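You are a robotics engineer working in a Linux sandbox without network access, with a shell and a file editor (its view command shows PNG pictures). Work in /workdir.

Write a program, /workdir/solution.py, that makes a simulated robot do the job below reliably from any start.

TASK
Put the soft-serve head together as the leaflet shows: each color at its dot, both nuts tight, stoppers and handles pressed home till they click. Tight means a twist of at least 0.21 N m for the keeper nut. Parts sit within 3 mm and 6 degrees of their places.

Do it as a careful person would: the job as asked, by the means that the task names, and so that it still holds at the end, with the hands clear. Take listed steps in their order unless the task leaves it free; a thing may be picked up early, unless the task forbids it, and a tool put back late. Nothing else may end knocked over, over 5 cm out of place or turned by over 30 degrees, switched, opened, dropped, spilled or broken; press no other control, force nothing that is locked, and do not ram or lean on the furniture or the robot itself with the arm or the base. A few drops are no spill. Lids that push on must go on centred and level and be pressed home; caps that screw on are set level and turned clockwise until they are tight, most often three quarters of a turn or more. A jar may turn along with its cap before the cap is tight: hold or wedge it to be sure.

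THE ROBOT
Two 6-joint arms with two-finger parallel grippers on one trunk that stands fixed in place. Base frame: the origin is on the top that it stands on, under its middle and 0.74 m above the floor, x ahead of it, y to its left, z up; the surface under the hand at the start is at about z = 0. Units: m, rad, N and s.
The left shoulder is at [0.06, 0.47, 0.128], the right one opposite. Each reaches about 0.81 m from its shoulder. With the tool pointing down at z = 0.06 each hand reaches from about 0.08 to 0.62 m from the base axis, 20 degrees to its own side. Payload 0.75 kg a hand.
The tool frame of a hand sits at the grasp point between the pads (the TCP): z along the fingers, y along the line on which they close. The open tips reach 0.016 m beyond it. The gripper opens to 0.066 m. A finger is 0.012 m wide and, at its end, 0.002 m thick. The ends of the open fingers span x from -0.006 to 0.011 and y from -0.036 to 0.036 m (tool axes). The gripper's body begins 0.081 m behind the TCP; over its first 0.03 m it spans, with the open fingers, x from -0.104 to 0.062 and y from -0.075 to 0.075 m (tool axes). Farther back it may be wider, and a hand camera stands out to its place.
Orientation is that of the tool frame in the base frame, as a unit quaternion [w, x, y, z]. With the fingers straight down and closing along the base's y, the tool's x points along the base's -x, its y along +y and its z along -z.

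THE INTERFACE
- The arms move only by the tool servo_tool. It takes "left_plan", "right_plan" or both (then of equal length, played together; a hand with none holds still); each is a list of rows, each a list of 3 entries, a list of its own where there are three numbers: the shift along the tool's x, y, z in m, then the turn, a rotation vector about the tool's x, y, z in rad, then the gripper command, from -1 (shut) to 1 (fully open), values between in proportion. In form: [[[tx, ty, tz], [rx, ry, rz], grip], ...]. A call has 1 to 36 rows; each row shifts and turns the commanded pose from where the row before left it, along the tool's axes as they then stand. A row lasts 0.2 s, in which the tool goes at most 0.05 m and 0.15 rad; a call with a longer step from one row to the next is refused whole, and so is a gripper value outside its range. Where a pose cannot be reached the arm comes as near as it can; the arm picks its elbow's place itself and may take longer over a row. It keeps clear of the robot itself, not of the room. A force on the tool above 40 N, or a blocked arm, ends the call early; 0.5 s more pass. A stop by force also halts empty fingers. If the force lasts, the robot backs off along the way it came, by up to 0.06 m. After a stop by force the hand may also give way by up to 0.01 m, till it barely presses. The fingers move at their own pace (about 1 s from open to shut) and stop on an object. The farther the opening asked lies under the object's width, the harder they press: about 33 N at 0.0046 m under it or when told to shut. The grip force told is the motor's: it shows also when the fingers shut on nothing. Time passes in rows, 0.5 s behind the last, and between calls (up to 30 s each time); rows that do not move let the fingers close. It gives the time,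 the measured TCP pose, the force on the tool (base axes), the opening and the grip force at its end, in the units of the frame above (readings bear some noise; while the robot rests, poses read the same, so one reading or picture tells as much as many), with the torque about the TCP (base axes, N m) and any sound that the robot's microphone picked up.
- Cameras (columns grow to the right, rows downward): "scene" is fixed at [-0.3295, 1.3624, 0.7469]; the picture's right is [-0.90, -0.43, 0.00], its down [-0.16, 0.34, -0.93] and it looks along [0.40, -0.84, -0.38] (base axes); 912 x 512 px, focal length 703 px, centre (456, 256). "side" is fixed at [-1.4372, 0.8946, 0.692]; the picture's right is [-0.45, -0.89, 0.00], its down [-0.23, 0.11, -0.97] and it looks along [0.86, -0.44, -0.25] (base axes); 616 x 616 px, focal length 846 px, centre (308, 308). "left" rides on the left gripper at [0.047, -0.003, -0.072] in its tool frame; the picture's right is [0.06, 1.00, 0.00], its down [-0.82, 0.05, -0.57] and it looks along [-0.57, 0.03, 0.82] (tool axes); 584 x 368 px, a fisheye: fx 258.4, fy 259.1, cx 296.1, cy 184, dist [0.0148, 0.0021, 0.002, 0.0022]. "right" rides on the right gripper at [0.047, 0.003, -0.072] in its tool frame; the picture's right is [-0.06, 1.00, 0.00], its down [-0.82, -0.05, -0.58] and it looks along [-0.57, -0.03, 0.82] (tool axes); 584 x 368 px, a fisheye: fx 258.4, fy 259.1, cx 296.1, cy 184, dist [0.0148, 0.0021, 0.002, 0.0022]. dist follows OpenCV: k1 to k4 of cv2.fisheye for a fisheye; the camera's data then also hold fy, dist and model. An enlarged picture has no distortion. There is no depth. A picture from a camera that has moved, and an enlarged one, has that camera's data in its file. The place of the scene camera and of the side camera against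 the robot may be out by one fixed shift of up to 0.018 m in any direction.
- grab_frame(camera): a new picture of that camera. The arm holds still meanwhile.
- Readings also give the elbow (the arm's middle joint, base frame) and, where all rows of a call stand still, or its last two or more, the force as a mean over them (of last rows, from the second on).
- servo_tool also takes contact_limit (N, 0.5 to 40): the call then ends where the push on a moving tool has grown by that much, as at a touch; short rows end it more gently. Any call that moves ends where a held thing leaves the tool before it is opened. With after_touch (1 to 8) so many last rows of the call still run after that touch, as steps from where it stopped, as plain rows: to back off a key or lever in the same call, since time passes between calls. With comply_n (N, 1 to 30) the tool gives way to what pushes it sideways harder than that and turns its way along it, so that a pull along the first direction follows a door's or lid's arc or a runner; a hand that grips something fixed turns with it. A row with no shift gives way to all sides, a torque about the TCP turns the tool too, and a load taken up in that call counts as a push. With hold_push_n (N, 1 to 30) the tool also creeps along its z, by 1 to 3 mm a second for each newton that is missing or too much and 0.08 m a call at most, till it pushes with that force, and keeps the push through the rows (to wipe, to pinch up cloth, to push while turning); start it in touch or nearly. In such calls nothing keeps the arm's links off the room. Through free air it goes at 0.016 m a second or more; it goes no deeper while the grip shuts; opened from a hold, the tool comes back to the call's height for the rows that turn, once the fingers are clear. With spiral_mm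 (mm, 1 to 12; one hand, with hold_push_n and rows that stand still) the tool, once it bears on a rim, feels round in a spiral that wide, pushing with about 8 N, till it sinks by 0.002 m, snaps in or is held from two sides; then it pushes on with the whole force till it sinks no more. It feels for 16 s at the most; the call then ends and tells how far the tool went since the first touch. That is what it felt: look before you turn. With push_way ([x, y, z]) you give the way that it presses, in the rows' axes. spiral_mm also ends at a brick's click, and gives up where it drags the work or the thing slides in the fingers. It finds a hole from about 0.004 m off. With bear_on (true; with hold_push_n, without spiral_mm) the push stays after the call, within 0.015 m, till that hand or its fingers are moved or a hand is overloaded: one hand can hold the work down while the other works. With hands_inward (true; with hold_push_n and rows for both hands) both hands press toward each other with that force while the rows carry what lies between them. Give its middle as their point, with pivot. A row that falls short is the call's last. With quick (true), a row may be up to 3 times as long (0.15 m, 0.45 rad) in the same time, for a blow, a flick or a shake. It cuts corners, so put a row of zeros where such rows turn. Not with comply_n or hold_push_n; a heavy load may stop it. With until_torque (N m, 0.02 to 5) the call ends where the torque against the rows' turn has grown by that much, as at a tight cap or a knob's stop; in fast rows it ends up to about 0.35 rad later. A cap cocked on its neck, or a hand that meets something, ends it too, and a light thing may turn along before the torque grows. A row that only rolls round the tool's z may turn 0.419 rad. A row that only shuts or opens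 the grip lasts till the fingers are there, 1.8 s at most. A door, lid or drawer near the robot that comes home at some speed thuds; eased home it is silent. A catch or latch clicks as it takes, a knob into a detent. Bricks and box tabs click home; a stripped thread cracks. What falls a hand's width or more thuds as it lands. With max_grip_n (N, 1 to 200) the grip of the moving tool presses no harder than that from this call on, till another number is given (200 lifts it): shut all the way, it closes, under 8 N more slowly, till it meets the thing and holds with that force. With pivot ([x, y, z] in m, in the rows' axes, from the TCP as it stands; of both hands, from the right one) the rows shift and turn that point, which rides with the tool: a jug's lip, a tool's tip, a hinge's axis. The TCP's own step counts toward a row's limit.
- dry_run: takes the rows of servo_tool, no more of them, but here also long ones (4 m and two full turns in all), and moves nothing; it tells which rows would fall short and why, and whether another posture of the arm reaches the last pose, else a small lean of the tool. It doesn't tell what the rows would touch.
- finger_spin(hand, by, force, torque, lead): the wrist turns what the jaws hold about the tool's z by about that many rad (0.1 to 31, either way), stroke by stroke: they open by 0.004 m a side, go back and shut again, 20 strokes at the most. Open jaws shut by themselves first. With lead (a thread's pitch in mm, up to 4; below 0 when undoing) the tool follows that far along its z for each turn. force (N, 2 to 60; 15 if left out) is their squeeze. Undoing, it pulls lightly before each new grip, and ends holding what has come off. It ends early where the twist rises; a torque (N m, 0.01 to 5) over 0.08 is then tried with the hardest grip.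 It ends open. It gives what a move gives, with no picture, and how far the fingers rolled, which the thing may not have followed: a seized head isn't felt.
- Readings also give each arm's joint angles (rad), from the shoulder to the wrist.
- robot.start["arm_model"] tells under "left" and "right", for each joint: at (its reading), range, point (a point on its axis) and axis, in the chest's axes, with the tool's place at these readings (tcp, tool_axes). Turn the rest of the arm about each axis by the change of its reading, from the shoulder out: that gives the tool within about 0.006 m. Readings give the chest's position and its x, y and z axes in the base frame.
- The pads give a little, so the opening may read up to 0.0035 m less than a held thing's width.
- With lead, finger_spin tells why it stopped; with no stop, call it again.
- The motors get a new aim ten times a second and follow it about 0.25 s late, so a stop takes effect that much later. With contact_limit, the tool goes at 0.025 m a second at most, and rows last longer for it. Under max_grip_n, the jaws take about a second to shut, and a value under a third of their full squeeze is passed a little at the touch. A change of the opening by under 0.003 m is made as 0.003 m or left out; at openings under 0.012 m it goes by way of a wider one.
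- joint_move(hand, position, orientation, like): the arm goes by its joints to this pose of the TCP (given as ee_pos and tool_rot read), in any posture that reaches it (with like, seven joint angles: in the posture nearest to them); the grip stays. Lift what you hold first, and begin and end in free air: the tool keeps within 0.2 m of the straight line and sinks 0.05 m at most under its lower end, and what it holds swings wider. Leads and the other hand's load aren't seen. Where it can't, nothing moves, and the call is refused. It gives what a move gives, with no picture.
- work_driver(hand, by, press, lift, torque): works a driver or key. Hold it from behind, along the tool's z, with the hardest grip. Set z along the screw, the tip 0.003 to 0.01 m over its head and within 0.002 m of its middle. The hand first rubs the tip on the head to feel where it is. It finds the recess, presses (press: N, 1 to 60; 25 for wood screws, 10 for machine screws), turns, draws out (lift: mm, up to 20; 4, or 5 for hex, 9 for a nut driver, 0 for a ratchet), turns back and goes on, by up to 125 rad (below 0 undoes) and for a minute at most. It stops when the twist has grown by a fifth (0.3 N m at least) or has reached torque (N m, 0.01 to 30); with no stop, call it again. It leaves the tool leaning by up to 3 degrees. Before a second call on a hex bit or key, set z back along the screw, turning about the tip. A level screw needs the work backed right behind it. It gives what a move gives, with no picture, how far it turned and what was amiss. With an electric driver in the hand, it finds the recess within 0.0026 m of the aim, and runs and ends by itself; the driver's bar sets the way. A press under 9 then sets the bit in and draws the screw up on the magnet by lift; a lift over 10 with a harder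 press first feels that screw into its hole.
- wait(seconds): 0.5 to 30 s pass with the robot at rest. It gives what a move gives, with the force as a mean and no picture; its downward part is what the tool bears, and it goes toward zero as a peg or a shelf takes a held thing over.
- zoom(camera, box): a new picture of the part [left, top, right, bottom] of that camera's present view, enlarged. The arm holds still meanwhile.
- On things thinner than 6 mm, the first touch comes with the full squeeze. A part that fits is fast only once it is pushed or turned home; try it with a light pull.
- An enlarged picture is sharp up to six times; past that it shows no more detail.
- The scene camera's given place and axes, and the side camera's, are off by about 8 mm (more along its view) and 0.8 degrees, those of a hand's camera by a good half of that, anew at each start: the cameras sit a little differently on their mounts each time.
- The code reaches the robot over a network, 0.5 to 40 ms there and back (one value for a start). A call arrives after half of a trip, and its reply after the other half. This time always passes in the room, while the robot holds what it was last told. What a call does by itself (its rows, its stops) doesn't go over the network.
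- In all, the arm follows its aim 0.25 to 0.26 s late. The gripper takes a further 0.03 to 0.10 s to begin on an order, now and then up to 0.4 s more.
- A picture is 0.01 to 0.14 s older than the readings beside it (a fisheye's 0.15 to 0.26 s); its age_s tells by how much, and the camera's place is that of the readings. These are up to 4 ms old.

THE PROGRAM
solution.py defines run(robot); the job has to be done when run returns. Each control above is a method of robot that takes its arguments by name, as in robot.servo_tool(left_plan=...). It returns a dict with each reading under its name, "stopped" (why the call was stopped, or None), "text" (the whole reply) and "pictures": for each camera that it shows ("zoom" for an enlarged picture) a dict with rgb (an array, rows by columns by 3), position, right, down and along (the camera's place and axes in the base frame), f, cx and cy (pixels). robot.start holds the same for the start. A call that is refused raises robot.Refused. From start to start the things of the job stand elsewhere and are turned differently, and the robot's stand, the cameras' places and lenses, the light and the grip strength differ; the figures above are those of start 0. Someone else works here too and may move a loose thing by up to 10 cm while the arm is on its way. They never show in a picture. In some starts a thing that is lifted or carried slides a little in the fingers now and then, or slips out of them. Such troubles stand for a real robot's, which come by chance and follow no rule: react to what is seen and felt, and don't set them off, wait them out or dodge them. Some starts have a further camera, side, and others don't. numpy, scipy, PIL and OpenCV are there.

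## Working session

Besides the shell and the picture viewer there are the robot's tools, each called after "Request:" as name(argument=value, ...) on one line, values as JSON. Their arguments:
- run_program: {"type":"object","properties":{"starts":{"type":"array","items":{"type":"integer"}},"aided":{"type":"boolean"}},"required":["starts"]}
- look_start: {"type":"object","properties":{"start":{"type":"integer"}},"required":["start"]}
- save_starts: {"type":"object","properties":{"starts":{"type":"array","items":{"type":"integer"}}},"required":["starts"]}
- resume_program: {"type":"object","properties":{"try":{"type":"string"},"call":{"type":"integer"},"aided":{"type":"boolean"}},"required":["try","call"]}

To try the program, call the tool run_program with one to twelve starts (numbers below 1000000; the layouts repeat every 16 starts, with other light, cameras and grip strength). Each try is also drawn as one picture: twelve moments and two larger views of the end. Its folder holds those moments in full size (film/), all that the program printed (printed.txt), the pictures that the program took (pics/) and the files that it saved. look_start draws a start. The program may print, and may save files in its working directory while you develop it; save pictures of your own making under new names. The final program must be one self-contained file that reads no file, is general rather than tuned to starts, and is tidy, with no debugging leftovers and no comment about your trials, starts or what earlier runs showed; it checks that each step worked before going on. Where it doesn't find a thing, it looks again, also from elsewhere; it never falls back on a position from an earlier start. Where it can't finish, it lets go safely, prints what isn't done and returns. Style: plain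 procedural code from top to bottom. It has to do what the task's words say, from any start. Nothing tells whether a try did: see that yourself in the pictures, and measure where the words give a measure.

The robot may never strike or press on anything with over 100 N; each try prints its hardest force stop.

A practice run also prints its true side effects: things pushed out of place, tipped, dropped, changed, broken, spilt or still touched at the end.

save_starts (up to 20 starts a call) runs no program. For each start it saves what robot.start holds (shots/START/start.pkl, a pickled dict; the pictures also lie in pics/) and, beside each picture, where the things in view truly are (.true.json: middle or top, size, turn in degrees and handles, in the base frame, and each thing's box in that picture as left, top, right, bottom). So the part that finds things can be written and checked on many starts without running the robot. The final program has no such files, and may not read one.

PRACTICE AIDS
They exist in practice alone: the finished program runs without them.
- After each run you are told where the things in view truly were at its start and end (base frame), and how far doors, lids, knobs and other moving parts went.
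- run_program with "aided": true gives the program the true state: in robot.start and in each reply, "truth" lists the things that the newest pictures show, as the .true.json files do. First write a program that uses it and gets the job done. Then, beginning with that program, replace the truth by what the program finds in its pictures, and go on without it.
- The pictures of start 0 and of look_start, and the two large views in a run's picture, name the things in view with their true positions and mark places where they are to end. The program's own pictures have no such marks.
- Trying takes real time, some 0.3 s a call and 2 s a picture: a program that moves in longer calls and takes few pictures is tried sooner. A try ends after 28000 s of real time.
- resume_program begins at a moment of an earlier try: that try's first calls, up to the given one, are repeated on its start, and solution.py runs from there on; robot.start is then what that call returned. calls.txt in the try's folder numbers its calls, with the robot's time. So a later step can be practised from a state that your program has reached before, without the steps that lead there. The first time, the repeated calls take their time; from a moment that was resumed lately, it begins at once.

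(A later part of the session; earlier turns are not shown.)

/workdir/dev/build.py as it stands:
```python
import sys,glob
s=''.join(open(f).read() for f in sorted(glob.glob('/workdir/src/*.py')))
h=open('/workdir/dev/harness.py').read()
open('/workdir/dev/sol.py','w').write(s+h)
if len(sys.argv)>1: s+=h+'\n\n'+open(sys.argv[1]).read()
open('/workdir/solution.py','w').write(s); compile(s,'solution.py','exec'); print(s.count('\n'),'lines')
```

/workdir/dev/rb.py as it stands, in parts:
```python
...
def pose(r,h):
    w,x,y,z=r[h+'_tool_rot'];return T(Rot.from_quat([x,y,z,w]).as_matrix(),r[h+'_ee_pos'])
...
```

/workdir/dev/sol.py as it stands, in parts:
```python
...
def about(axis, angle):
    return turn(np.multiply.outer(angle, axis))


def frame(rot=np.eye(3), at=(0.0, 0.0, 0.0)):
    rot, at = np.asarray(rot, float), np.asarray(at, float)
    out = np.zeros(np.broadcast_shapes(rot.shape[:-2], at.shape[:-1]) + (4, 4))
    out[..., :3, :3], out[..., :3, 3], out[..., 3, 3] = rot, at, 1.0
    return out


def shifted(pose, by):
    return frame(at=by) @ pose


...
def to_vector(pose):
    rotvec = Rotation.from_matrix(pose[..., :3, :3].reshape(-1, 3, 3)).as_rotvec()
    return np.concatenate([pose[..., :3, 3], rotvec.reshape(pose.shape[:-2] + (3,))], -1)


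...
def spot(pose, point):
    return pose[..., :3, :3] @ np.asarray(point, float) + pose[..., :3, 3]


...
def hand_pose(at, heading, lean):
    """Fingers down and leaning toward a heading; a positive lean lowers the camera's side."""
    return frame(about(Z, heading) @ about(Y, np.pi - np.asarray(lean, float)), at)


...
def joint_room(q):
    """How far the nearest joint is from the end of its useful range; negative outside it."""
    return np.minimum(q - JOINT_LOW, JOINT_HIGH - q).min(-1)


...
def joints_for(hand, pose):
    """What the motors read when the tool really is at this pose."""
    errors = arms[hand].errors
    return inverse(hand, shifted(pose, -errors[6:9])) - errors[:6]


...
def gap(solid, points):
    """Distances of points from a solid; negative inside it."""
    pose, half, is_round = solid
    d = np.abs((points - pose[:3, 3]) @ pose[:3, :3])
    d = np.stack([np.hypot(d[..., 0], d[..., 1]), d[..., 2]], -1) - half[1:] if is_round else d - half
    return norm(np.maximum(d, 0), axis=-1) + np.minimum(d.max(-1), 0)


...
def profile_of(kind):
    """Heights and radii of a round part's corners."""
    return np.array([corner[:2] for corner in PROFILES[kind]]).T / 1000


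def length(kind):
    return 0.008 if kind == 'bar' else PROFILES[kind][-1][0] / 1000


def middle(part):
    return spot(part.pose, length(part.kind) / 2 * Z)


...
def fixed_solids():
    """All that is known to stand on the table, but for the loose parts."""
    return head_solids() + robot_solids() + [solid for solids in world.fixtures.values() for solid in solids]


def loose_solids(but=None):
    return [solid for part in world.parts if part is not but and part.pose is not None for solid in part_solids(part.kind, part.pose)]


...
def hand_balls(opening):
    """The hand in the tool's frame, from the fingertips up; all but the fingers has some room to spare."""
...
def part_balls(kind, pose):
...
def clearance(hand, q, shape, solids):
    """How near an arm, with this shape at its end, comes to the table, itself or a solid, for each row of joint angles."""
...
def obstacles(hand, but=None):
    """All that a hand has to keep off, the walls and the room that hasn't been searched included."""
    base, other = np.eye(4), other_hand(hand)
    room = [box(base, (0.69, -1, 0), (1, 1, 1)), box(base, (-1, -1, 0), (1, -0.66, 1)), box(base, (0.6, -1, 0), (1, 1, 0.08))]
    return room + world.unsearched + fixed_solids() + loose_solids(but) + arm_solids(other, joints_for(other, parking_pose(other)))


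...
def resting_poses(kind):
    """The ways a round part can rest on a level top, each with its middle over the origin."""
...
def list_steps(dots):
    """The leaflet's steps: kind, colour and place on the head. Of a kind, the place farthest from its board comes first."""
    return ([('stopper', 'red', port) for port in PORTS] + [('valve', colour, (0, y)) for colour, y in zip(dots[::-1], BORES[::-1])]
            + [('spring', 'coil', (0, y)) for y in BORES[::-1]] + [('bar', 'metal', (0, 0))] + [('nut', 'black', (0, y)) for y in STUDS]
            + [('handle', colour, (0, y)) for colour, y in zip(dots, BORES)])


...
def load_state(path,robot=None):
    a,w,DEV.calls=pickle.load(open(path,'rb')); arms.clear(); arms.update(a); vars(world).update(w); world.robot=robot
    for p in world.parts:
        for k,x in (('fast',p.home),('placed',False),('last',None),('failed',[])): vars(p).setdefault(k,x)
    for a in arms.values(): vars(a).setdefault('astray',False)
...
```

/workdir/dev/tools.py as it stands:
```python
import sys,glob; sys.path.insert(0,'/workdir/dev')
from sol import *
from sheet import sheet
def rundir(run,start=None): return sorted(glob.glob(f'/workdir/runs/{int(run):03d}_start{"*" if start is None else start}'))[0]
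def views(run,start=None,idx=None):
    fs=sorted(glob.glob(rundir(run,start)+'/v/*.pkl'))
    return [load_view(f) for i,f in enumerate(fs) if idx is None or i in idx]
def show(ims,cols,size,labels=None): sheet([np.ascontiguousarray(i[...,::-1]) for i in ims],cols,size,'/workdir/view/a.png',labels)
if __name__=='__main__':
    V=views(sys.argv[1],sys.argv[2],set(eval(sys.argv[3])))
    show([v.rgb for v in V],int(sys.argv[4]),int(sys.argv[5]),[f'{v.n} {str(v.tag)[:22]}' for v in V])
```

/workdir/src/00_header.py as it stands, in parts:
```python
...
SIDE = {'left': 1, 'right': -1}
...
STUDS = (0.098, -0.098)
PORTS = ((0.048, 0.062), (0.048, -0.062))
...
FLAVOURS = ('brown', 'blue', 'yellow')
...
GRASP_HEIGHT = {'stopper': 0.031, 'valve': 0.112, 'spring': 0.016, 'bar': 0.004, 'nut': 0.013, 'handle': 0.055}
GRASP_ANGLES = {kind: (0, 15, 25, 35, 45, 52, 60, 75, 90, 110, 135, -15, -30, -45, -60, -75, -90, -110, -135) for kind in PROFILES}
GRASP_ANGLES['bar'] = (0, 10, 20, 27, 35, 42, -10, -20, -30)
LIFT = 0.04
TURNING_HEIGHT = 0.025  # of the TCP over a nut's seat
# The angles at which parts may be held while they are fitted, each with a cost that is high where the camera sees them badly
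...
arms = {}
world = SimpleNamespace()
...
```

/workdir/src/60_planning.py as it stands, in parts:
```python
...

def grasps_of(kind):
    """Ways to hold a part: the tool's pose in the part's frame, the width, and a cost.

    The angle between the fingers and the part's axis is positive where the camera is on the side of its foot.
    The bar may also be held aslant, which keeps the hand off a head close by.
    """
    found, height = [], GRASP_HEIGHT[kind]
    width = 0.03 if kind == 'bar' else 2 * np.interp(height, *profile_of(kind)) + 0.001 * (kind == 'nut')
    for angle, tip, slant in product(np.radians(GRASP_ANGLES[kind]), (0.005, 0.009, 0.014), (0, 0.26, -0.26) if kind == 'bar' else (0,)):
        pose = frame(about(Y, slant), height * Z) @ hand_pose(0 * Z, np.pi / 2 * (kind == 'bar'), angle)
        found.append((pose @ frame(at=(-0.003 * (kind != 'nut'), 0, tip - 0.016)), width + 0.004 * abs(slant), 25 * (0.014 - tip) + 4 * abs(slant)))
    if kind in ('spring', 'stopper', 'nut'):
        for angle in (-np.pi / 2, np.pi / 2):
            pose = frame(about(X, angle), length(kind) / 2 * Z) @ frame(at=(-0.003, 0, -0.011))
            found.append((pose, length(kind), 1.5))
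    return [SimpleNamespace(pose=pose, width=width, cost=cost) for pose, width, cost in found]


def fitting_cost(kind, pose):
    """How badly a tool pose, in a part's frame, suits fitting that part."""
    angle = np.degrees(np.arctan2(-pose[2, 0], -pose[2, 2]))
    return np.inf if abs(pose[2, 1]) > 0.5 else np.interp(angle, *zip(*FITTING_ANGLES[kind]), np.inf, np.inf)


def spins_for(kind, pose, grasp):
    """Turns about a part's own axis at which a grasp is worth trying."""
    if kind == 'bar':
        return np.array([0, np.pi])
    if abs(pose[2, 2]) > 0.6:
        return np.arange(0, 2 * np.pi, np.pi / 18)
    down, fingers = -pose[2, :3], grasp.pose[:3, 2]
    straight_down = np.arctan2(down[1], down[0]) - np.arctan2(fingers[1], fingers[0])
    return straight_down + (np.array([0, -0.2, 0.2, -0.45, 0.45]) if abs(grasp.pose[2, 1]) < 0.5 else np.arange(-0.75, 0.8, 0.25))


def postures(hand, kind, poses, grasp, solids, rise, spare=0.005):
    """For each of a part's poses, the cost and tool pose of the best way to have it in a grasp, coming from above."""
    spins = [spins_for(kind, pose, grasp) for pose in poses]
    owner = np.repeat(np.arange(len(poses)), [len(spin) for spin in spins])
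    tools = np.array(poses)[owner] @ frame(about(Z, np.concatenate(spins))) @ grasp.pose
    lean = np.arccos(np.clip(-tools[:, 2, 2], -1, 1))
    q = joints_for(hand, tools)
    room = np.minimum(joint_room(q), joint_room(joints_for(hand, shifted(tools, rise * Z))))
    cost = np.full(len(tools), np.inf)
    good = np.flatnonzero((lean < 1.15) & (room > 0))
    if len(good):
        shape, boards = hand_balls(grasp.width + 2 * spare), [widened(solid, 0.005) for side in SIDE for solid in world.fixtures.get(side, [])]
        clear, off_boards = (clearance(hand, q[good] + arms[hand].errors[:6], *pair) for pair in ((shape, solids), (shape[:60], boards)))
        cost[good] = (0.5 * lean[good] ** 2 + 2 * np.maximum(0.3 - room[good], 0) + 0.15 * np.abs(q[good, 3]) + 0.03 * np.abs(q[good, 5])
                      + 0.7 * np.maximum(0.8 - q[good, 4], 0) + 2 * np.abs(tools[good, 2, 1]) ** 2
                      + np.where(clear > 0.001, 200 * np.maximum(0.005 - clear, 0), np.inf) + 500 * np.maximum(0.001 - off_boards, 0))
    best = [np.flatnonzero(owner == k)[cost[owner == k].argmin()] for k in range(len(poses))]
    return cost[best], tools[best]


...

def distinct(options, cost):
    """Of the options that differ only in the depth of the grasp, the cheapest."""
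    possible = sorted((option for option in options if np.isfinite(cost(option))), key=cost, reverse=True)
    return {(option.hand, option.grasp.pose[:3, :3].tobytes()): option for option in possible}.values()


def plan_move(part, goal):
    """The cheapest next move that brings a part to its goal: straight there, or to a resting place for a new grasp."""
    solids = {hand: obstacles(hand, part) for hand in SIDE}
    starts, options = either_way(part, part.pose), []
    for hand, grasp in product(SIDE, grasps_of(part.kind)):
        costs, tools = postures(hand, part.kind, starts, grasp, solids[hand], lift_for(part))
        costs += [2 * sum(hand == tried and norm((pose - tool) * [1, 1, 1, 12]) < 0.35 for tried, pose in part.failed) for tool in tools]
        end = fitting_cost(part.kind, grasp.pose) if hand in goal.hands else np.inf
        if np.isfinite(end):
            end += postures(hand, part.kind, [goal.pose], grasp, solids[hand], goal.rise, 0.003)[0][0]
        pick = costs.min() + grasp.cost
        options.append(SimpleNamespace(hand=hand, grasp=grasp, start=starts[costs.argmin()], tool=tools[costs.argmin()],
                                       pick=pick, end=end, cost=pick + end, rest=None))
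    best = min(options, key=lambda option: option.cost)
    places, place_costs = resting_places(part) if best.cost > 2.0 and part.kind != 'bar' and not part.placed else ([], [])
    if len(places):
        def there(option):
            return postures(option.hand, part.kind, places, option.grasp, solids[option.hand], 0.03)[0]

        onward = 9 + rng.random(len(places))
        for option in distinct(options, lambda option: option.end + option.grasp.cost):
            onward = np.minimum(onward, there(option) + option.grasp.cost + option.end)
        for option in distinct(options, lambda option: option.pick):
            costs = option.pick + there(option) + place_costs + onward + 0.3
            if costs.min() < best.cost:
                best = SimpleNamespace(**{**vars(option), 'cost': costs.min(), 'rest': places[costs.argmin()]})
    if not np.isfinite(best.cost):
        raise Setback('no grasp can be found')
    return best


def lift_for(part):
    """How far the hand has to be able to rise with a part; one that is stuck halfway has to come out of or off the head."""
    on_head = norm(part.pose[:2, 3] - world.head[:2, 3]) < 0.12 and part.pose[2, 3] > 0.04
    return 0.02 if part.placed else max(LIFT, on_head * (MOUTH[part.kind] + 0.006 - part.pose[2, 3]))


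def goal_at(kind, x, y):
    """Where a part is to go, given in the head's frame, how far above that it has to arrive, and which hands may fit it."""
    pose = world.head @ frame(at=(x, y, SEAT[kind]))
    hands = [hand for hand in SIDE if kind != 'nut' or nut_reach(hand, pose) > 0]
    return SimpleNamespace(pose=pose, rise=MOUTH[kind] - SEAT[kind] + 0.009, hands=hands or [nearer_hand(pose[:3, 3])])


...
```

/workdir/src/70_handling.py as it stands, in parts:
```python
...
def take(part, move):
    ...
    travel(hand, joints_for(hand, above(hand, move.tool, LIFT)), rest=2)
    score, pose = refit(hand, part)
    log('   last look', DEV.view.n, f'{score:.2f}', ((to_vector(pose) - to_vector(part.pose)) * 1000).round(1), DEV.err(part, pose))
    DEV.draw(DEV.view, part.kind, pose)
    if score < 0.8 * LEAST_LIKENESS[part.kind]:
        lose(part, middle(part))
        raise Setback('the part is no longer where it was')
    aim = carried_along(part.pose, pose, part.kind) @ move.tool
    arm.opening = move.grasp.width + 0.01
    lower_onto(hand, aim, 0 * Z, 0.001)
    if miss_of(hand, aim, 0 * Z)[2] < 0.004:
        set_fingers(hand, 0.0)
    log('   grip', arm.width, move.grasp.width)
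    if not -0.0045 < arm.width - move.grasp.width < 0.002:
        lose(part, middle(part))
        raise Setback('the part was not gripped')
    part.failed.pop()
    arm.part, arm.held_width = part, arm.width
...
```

```bash
cd /workdir && python3 - <<'EOF'
def sub(path, old, new, count=1):
    s=open(path).read()
    assert s.count(old)>=1, (path, old)
    assert count!=1 or s.count(old)==1, (path, old, s.count(old))
    open(path,'w').write(s.replace(old,new))
P='src/60_planning.py'
sub(P,'''def distinct(options, cost):
    """Of the options that differ only in the depth of the grasp, the cheapest."""
    possible = sorted((option for option in options if np.isfinite(cost(option))), key=cost, reverse=True)
    return {(option.hand, option.grasp.pose[:3, :3].tobytes()): option for option in possible}.values()
''','''def cheapest(options, cost, count):
    """For each hand, so many options that are possible at all."""
    possible = sorted((option for option in options if np.isfinite(cost(option))), key=cost)
    return [option for hand in SIDE for option in [option for option in possible if option.hand == hand][:count]]
''')
sub(P,"distinct(options, lambda option: option.end + option.grasp.cost)","cheapest(options, lambda option: option.end + option.grasp.cost, 12)")
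sub(P,'''        for option in distinct(options, lambda option: option.pick):
            costs = option.pick + there(option) + place_costs + onward + 0.3
''','''        for option in cheapest(options, lambda option: option.pick, 30):
            costs = option.pick + (there(option) if option.pick + onward.min() + 0.3 < best.cost else np.inf) + place_costs + onward + 0.3
''')
EOF
python3 dev/build.py exp/full.py; cat > dev/tgrasp.py <<'EOF'
from tfit import *
load_state(rundir(21,1)+'/state0.pkl'); world.unsearched=[]
for p in world.parts:
    if p.kind!='handle': p.pose=None
part=[p for p in world.parts if p.kind=='handle' and p.colour=='yellow'][0]
print((inv(world.head)@part.pose).round(3)); print({k:to_vector(inv(world.head)@v[0][0]).round(3) for k,v in world.fixtures.items()})
for hand in SIDE:
  solids=obstacles(hand,part)
  for g in grasps_of('handle')[1::3]:
    a=np.degrees(np.arctan2(-g.pose[2,0],-g.pose[2,2])); out=[]
    for sp in (-1.0,-.75,-.45,-.2,0,.2,.45,.75,1.0):
        T=part.pose@frame(about(Z,spins_for('handle',part.pose,g)[0]+sp))@g.pose; q=joints_for(hand,T[None])
        c=[clearance(hand,q+arms[hand].errors[:6],hand_balls(g.width+.01),[s])[0] for s in solids]
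        out.append(f'{min(c)*1000:4.0f}[{np.argmin(c):2d}]{min(joint_room(q)[0],joint_room(joints_for(hand,shifted(T,.04*Z)))):5.2f}')
    if 20<abs(a): print(hand[0],f'{a:4.0f}',*out)
EOF
cd dev; python3 tgrasp.py; python3 tools.py 21 1 "range(16,30)" 5 300
```

```text
2001 lines
[[-0.056  0.182 -0.982  0.091]
 [-0.032 -0.983 -0.18  -0.148]
 [-0.998  0.021  0.061  0.01 ]
 [ 0.     0.     0.     1.   ]]
{'leaflet': array([ 0.329, -0.066,  0.123, -0.014,  0.628,  0.042]), 'left': array([ 0.06 ,  0.243,  0.004,  0.   ,  0.   , -0.406]), 'right': array([ 0.058, -0.315,  0.004,  0.   ,  0.   , -0.211])}
l   25  -33[ 0]-0.31  -29[ 0]-0.28  -34[ 0]-0.26  -35[ 0]-0.05  -33[ 0] 0.06  -35[ 0] 0.14  -34[ 0] 0.20  -30[ 0] 0.24  -37[ 0] 0.24
l   35  -28[ 3]-0.28  -22[ 3]-0.25   -7[ 0]-0.22   -5[ 0]-0.06   -3[ 0] 0.11   -5[ 0] 0.21  -15[ 3] 0.29  -23[ 3] 0.34  -30[ 0] 0.34
l   45  -28[ 3]-0.26  -27[ 3]-0.22  -11[ 3]-0.18  -10[ 3]-0.18  -10[ 3] 0.13   -7[ 3] 0.27  -19[ 3] 0.37  -36[ 3] 0.41  -34[ 3] 0.33
l   52  -28[ 3]-0.25  -27[ 3]-0.20  -19[ 3]-0.18  -17[ 3]-0.18  -17[ 3] 0.14  -15[ 3] 0.29  -17[ 3] 0.41  -34[ 3] 0.26  -47[ 3] 0.17
l   60  -28[ 3]-0.24  -28[ 3]-0.19  -26[ 3]-0.18  -23[ 3]-0.18  -25[ 3] 0.12  -24[ 3] 0.30  -28[ 3] 0.43  -30[ 3] 0.09  -32[ 3]-0.10
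l   75  -29[ 3]-0.34  -28[ 3]-0.19  -27[ 3]-0.18  -27[ 3]-0.18  -29[ 3]-0.18  -43[ 3] 0.29  -44[ 8] 0.44  -42[ 3]-0.05  -56[ 3]-0.54
l   90  -41[ 3]-0.46  -35[ 3]-0.29  -32[ 3]-0.18  -31[ 3]-0.18  -32[ 3]-0.18  -29[ 3] 0.20  -33[ 3] 0.39  -40[ 3] 0.23  -54[ 3] 0.14
l  110  -59[ 3]-0.55  -53[ 3]-0.37  -45[ 3]-0.18  -33[ 3]-0.18  -24[ 4]-0.18  -33[ 4]-0.18  -37[ 4] 0.21  -37[ 4] 0.11  -47[ 3]-0.06
l  135  -54[ 4]-0.50  -61[ 4]-0.37  -49[ 4]-0.21  -39[ 5]-0.19  -35[ 5]-0.18  -36[ 4]-0.19  -23[ 4]-0.20  -23[ 5]-0.07  -30[ 4]-0.10
l  -30  -26[ 3]-0.29  -17[ 3]-0.26   -7[ 3]-0.23   -8[ 3]-0.05   -8[ 3] 0.10   -6[ 3] 0.19  -12[ 3] 0.26  -17[ 3] 0.11  -25[ 0]-0.11
l  -45  -27[ 3]-0.26  -28[ 3]-0.22  -21[ 3]-0.18  -15[ 3]-0.18  -25[ 3] 0.14  -22[ 3] 0.27  -23[ 3] 0.38  -25[ 3] 0.16  -43[ 3]-0.00
l  -60  -27[ 3]-0.23  -28[ 3]-0.19  -28[ 3]-0.18  -26[ 3]-0.18  -29[ 3] 0.12  -41[ 3] 0.30  -37[ 3] 0.43  -38[ 3] 0.08  -41[ 3]-0.12
l  -75  -27[ 3]-0.34  -34[ 3]-0.18  -30[ 3]-0.18  -25[ 3]-0.18  -28[ 3]-0.18  -32[ 3] 0.28  -46[ 8] 0.44  -41[ 3]-0.04  -61[ 3]-0.48
l  -90  -43[ 3]-0.46  -40[ 3]-0.29  -37[ 3]-0.18  -27[ 3]-0.18  -23[ 4]-0.18  -29[ 4] 0.18  -29[ 4] 0.38  -40[ 3] 0.25  -48[ 3] 0.21
l -110  -61[ 3]-0.55  -51[ 3]-0.37  -34[ 3]-0.18  -27[ 3]-0.18  -36[ 4]-0.18  -26[ 4]-0.18  -23[ 4] 0.19  -36[ 5] 0.32  -49[ 5] 0.33
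l -135  -57[ 4]-0.50  -60[ 4]-0.37  -47[ 4]-0.21  -42[ 5]-0.20  -37[ 5]-0.19  -28[ 4]-0.19  -27[ 5]-0.21  -20[ 5]-0.13  -32[ 0]-0.03
r   25  -38[ 0]-0.22  -31[ 0]-0.05  -35[ 0] 0.22  -35[ 0] 0.43  -34[ 0] 0.57  -35[ 0] 0.54  -35[ 0] 0.48  -31[ 0] 0.41  -38[ 0] 0.34
r   35  -31[ 0]-0.50  -13[ 0]-0.23   -8[ 0] 0.26   -6[ 0] 0.38   -3[ 0] 0.49   -6[ 0] 0.58  -14[ 3] 0.50  -22[ 3] 0.39  -31[ 0] 0.30
r   45  -24[ 0]-0.86  -12[28]-0.52   -6[ 0] 0.07   -7[ 3] 0.25   -9[ 3] 0.43   -7[ 3] 0.59  -18[ 3] 0.49  -37[ 3] 0.36  -34[ 3] 0.24
r   52  -21[ 0]-0.72   -9[ 0]-0.92   -6[ 0]-0.06   -9[ 3] 0.22  -17[ 3] 0.44  -14[ 3] 0.58  -16[ 3] 0.47  -35[ 3] 0.32  -46[ 3] 0.18
r   60  -21[28]-0.31   -9[ 0]-0.10   -6[ 0]-0.05   -9[ 3] 0.26  -24[ 3] 0.50  -23[ 3] 0.56  -27[ 3] 0.43  -30[ 3] 0.26  -33[ 3] 0.10
r   75  -20[28] 0.37   -8[ 0] 0.06   -5[ 0] 0.23  -11[ 3] 0.50  -28[ 3] 0.58  -42[ 3] 0.48  -43[ 8] 0.32  -43[ 3] 0.08  -53[ 3]-0.23
r   90  -18[28] 0.33   -8[ 0]-0.05   -4[ 0] 0.10  -14[ 3] 0.38  -26[ 3] 0.46  -30[ 3] 0.34  -34[ 3] 0.14  -45[ 3]-0.18  -67[ 3]-0.26
r  110  -21[28] 0.14   -9[ 0]-0.18   -5[ 0] 0.08  -13[ 4] 0.31  -23[ 4] 0.20  -37[ 4]-0.18  -23[ 4]-0.20  -41[ 4]-0.35  -47[ 3]-0.48
r  135  -24[ 0]-0.08   -9[28]-0.06   -5[ 0]-0.08   -9[ 4]-0.18  -23[ 4]-0.20  -22[ 4]-0.29  -16[ 4]-0.40  -21[ 8]-0.54  -36[ 3]-0.66
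r  -30  -25[ 0]-0.37  -13[28]-0.14   -5[ 0] 0.01   -6[ 3] 0.46   -8[ 3] 0.55   -5[ 3] 0.57  -11[ 3] 0.50  -17[ 3] 0.40  -25[ 0] 0.32
r  -45  -20[28]-0.88   -9[ 0]-0.54   -6[ 0] 0.06   -9[ 3] 0.24  -24[ 3] 0.43  -21[ 3] 0.59  -23[ 3] 0.49  -25[ 3] 0.35  -44[ 3] 0.23
r  -60  -20[28]-0.28   -9[ 0]-0.08   -6[ 0]-0.04  -11[ 3] 0.27  -27[ 3] 0.51  -40[ 3] 0.56  -37[ 3] 0.42  -37[ 3] 0.24  -41[ 3] 0.08
r  -75  -18[28] 0.40   -8[ 0] 0.22   -5[ 0] 0.28  -14[ 3] 0.51  -28[ 3] 0.57  -32[ 3] 0.47  -45[ 8] 0.31  -42[ 3] 0.05  -57[ 3]-0.23
r  -90  -20[28] 0.56   -8[ 0] 0.57   -4[ 0] 0.59  -10[ 4] 0.53  -21[ 4] 0.44  -28[ 4] 0.32  -29[ 4] 0.11  -43[ 3]-0.18  -67[ 3]-0.26
r -110  -20[28] 0.36   -9[ 0] 0.39   -5[ 0] 0.37  -13[ 4] 0.29  -22[ 5] 0.17  -21[ 4]-0.18  -35[ 4]-0.19  -43[ 4]-0.35  -44[ 4]-0.47
r -135  -33[ 0]-0.00  -20[28]-0.01   -6[19]-0.18   -6[ 5]-0.19  -13[ 4]-0.20  -20[ 4]-0.29  -12[ 4]-0.40  -12[ 6]-0.54  -26[ 0]-0.66
```

View /workdir/view/a.png

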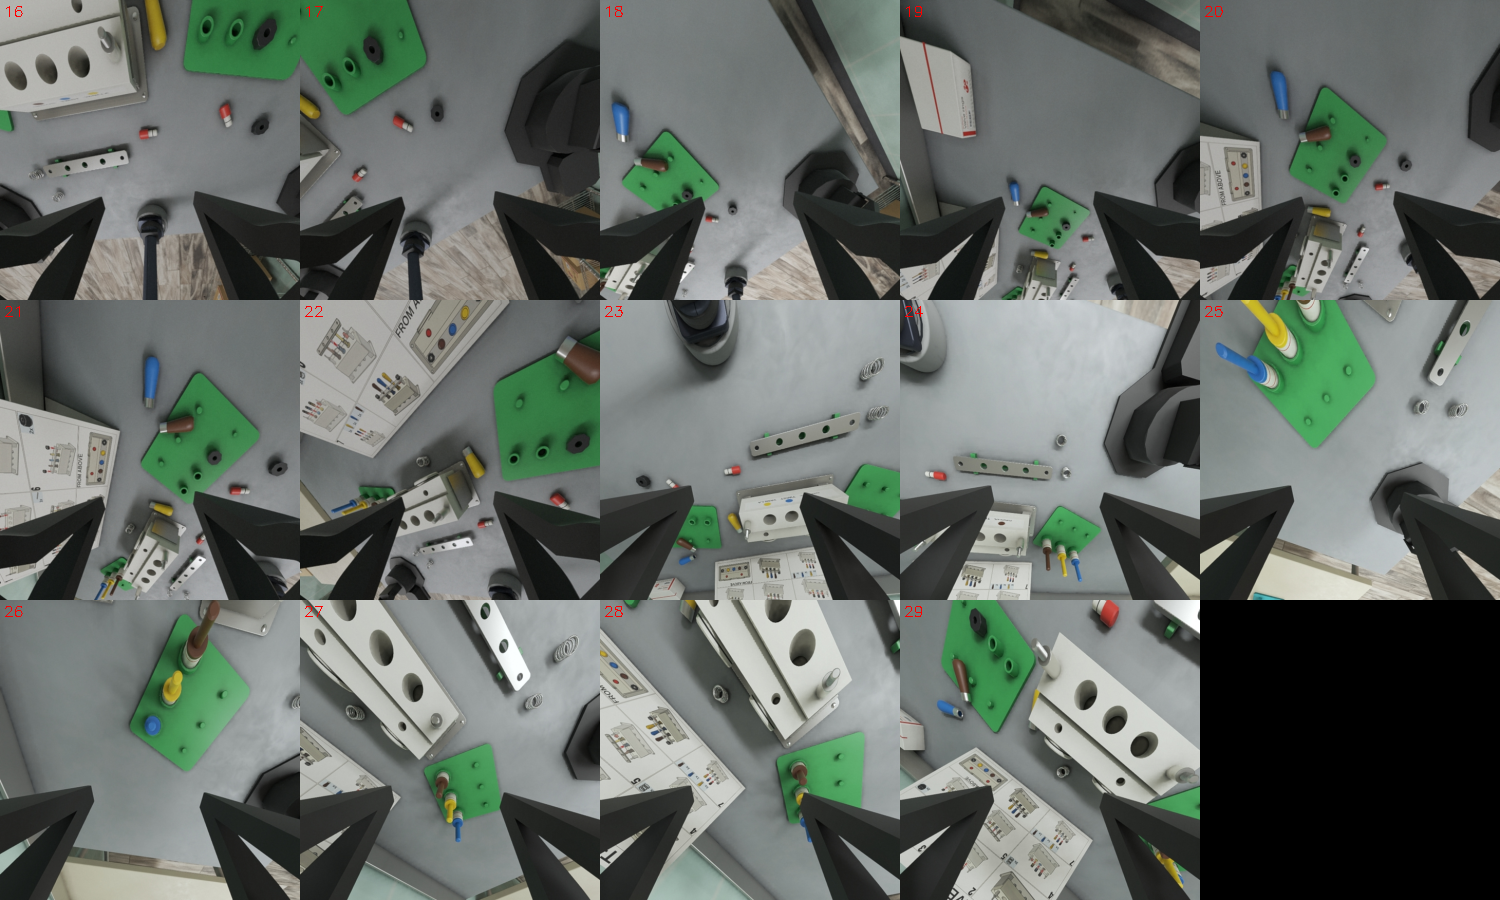

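```bash
cd /workdir && python3 - <<'EOF'
def sub(path, old, new, count=1):
    s=open(path).read()
    assert s.count(old)>=1, (path, old)
    assert count!=1 or s.count(old)==1, (path, old, s.count(old))
    open(path,'w').write(s.replace(old,new))
P='src/60_planning.py'
s=open(P).read()
a=s.index('def grasps_of'); b=s.index('def fitting_cost')
s=s[:a]+'''def grasps_of(kind):
    """Ways to hold a part: the tool's pose in the part's frame, the width, the gap that the open fingers leave, and a cost.

    The angle between the fingers and the part's axis is positive where the camera is on the side of its foot.
    The bar may also be held aslant, which keeps the hand off a head close by.
    """
    found, height = [], GRASP_HEIGHT[kind]
    width = 0.03 if kind == 'bar' else 2 * np.interp(height, *profile_of(kind)) + 0.001 * (kind == 'nut')
    for angle, (tip, spare, cost), slant in product(np.radians(GRASP_ANGLES[kind]), GRASP_DEPTHS, (0, 0.26, -0.26) if kind == 'bar' else (0,)):
        pose = frame(about(Y, slant), height * Z) @ hand_pose(0 * Z, np.pi / 2 * (kind == 'bar'), angle)
        found.append((pose @ frame(at=(-0.003 * (kind != 'nut'), 0, tip - 0.016)), width + 0.004 * abs(slant), spare, cost + 4 * abs(slant)))
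    if kind in ('spring', 'stopper', 'nut'):
        for angle, (tip, spare, cost) in product((-np.pi / 2, np.pi / 2), GRASP_DEPTHS[2:]):
            found.append((frame(about(X, angle), length(kind) / 2 * Z) @ frame(at=(-0.003, 0, tip - 0.016)), length(kind), spare, 1.3 + cost))
    return [SimpleNamespace(pose=pose, width=width, spare=spare, cost=cost) for pose, width, spare, cost in found]


'''+s[b:]
open(P,'w').write(s)
sub(P,"np.array([0, -0.2, 0.2, -0.45, 0.45]) if abs(grasp.pose[2, 1]) < 0.5 else np.arange(-0.75, 0.8, 0.25))","np.linspace(-0.64, 0.64, 9) * (1 if abs(grasp.pose[2, 1]) < 0.5 else 1.4))")
sub(P,"solids, rise, spare=0.005):","solids, rise, spare):")
sub(P,"solids[hand], lift_for(part))","solids[hand], lift_for(part), grasp.spare)")
sub(P,"solids[option.hand], 0.03)[0]","solids[option.hand], 0.03, option.grasp.spare)[0]")
sub('src/00_header.py',"LIFT = 0.04\n","""# How far the fingertips reach past that place, the gap beside each open finger, and what that costs
GRASP_DEPTHS = ((0.014, 0.005, 0), (0.009, 0.005, 0.12), (0.005, 0.005, 0.22), (0.0025, 0.0025, 1.6))
LIFT = 0.04
""")
sub('src/70_handling.py',"arm.opening = move.grasp.width + 0.01\n","arm.opening = move.grasp.width + 2 * move.grasp.spare\n")
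EOF
python3 dev/build.py exp/full.py; cat > dev/trand.py <<'EOF'
from tfit import *
R=np.random.default_rng(int(sys.argv[1])); n=0; bad=0; t0=time.time()
for s in eval(sys.argv[2]):
  for k in range(int(sys.argv[3])):
    load_state(rundir(21,s)+'/state0.pkl'); world.unsearched=[]
    kind=['handle','stopper','spring','nut','handle'][k%5]
    part=[p for p in world.parts if p.kind==kind][0]
    order=['stopper','valve','spring','bar','nut','handle']
    for kd,c,(x,y) in list_steps(FLAVOURS):
        if order.index(kd)<order.index(kind):
            p=[p for p in world.parts if p.kind==kd and p.colour==c and not p.home][0]; p.pose=goal_at(kd,x,y).pose; p.home=True
    others=fixed_solids()+loose_solids(part)
    while True:
        P=[p for p in resting_poses(kind) if abs(p[2,2])<.1]
        pose=frame() if kind=='nut' or (kind=='spring' and R.random()<.5) else P[R.integers(len(P))]
        pose=shifted(pose,[R.uniform(.05,.55),R.uniform(-.5,.3),0])
        B=part_balls(kind,pose); low=B[:,:3]*[1,1,0]+[0,0,.003]
        d=min((np.minimum(gap(x,B[:,:3]),gap(x,low))-B[:,3]).min() for x in others)
        if float(sys.argv[4])<d<float(sys.argv[5]): break
    part.pose=pose; x,y=PORTS[0] if kind=='stopper' else (0,STUDS[1]) if kind=='nut' else (0,0)
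    near=min(others,key=lambda x:(gap(x,B[:,:3])-B[:,3]).min())
    try: m=plan_move(part,goal_at(kind,x,y)); c=m.cost
    except Setback: c=np.inf
    n+=1
    if c>8: bad+=1; print(s,kind,f'{c:.1f} d={d*1000:.0f}',(middle(part)*1000).round(),'in head',(spot(inv(world.head),middle(part))*1000).round(),pose[:2,2].round(1),near[0][:3,3].round(2),near[1],flush=True)
print(n,bad,time.time()-t0)
EOF
cd dev; (python3 trand.py 1 "[0,1,3,4]" 15 .008 .03 > /tmp/k1.txt 2>&1 & python3 trand.py 2 "[5,8,10,12]" 15 .008 .03 > /tmp/k2.txt 2>&1; wait; cat /tmp/k1.txt /tmp/k2.txt)
```

```text
2002 lines
0 stopper inf d=14 [446. -16.   9.] in head [113. -14.   9.] [0.8 0.6] [ 0.41 -0.    0.06] [0.008  0.096  0.0405]
60 1 156.5604224205017
60 0 187.78439211845398
```

```bash
cd /workdir && echo "DEV.survey=True" > exp/probe.py && python3 dev/build.py exp/probe.py
```

```text
2002 lines
```

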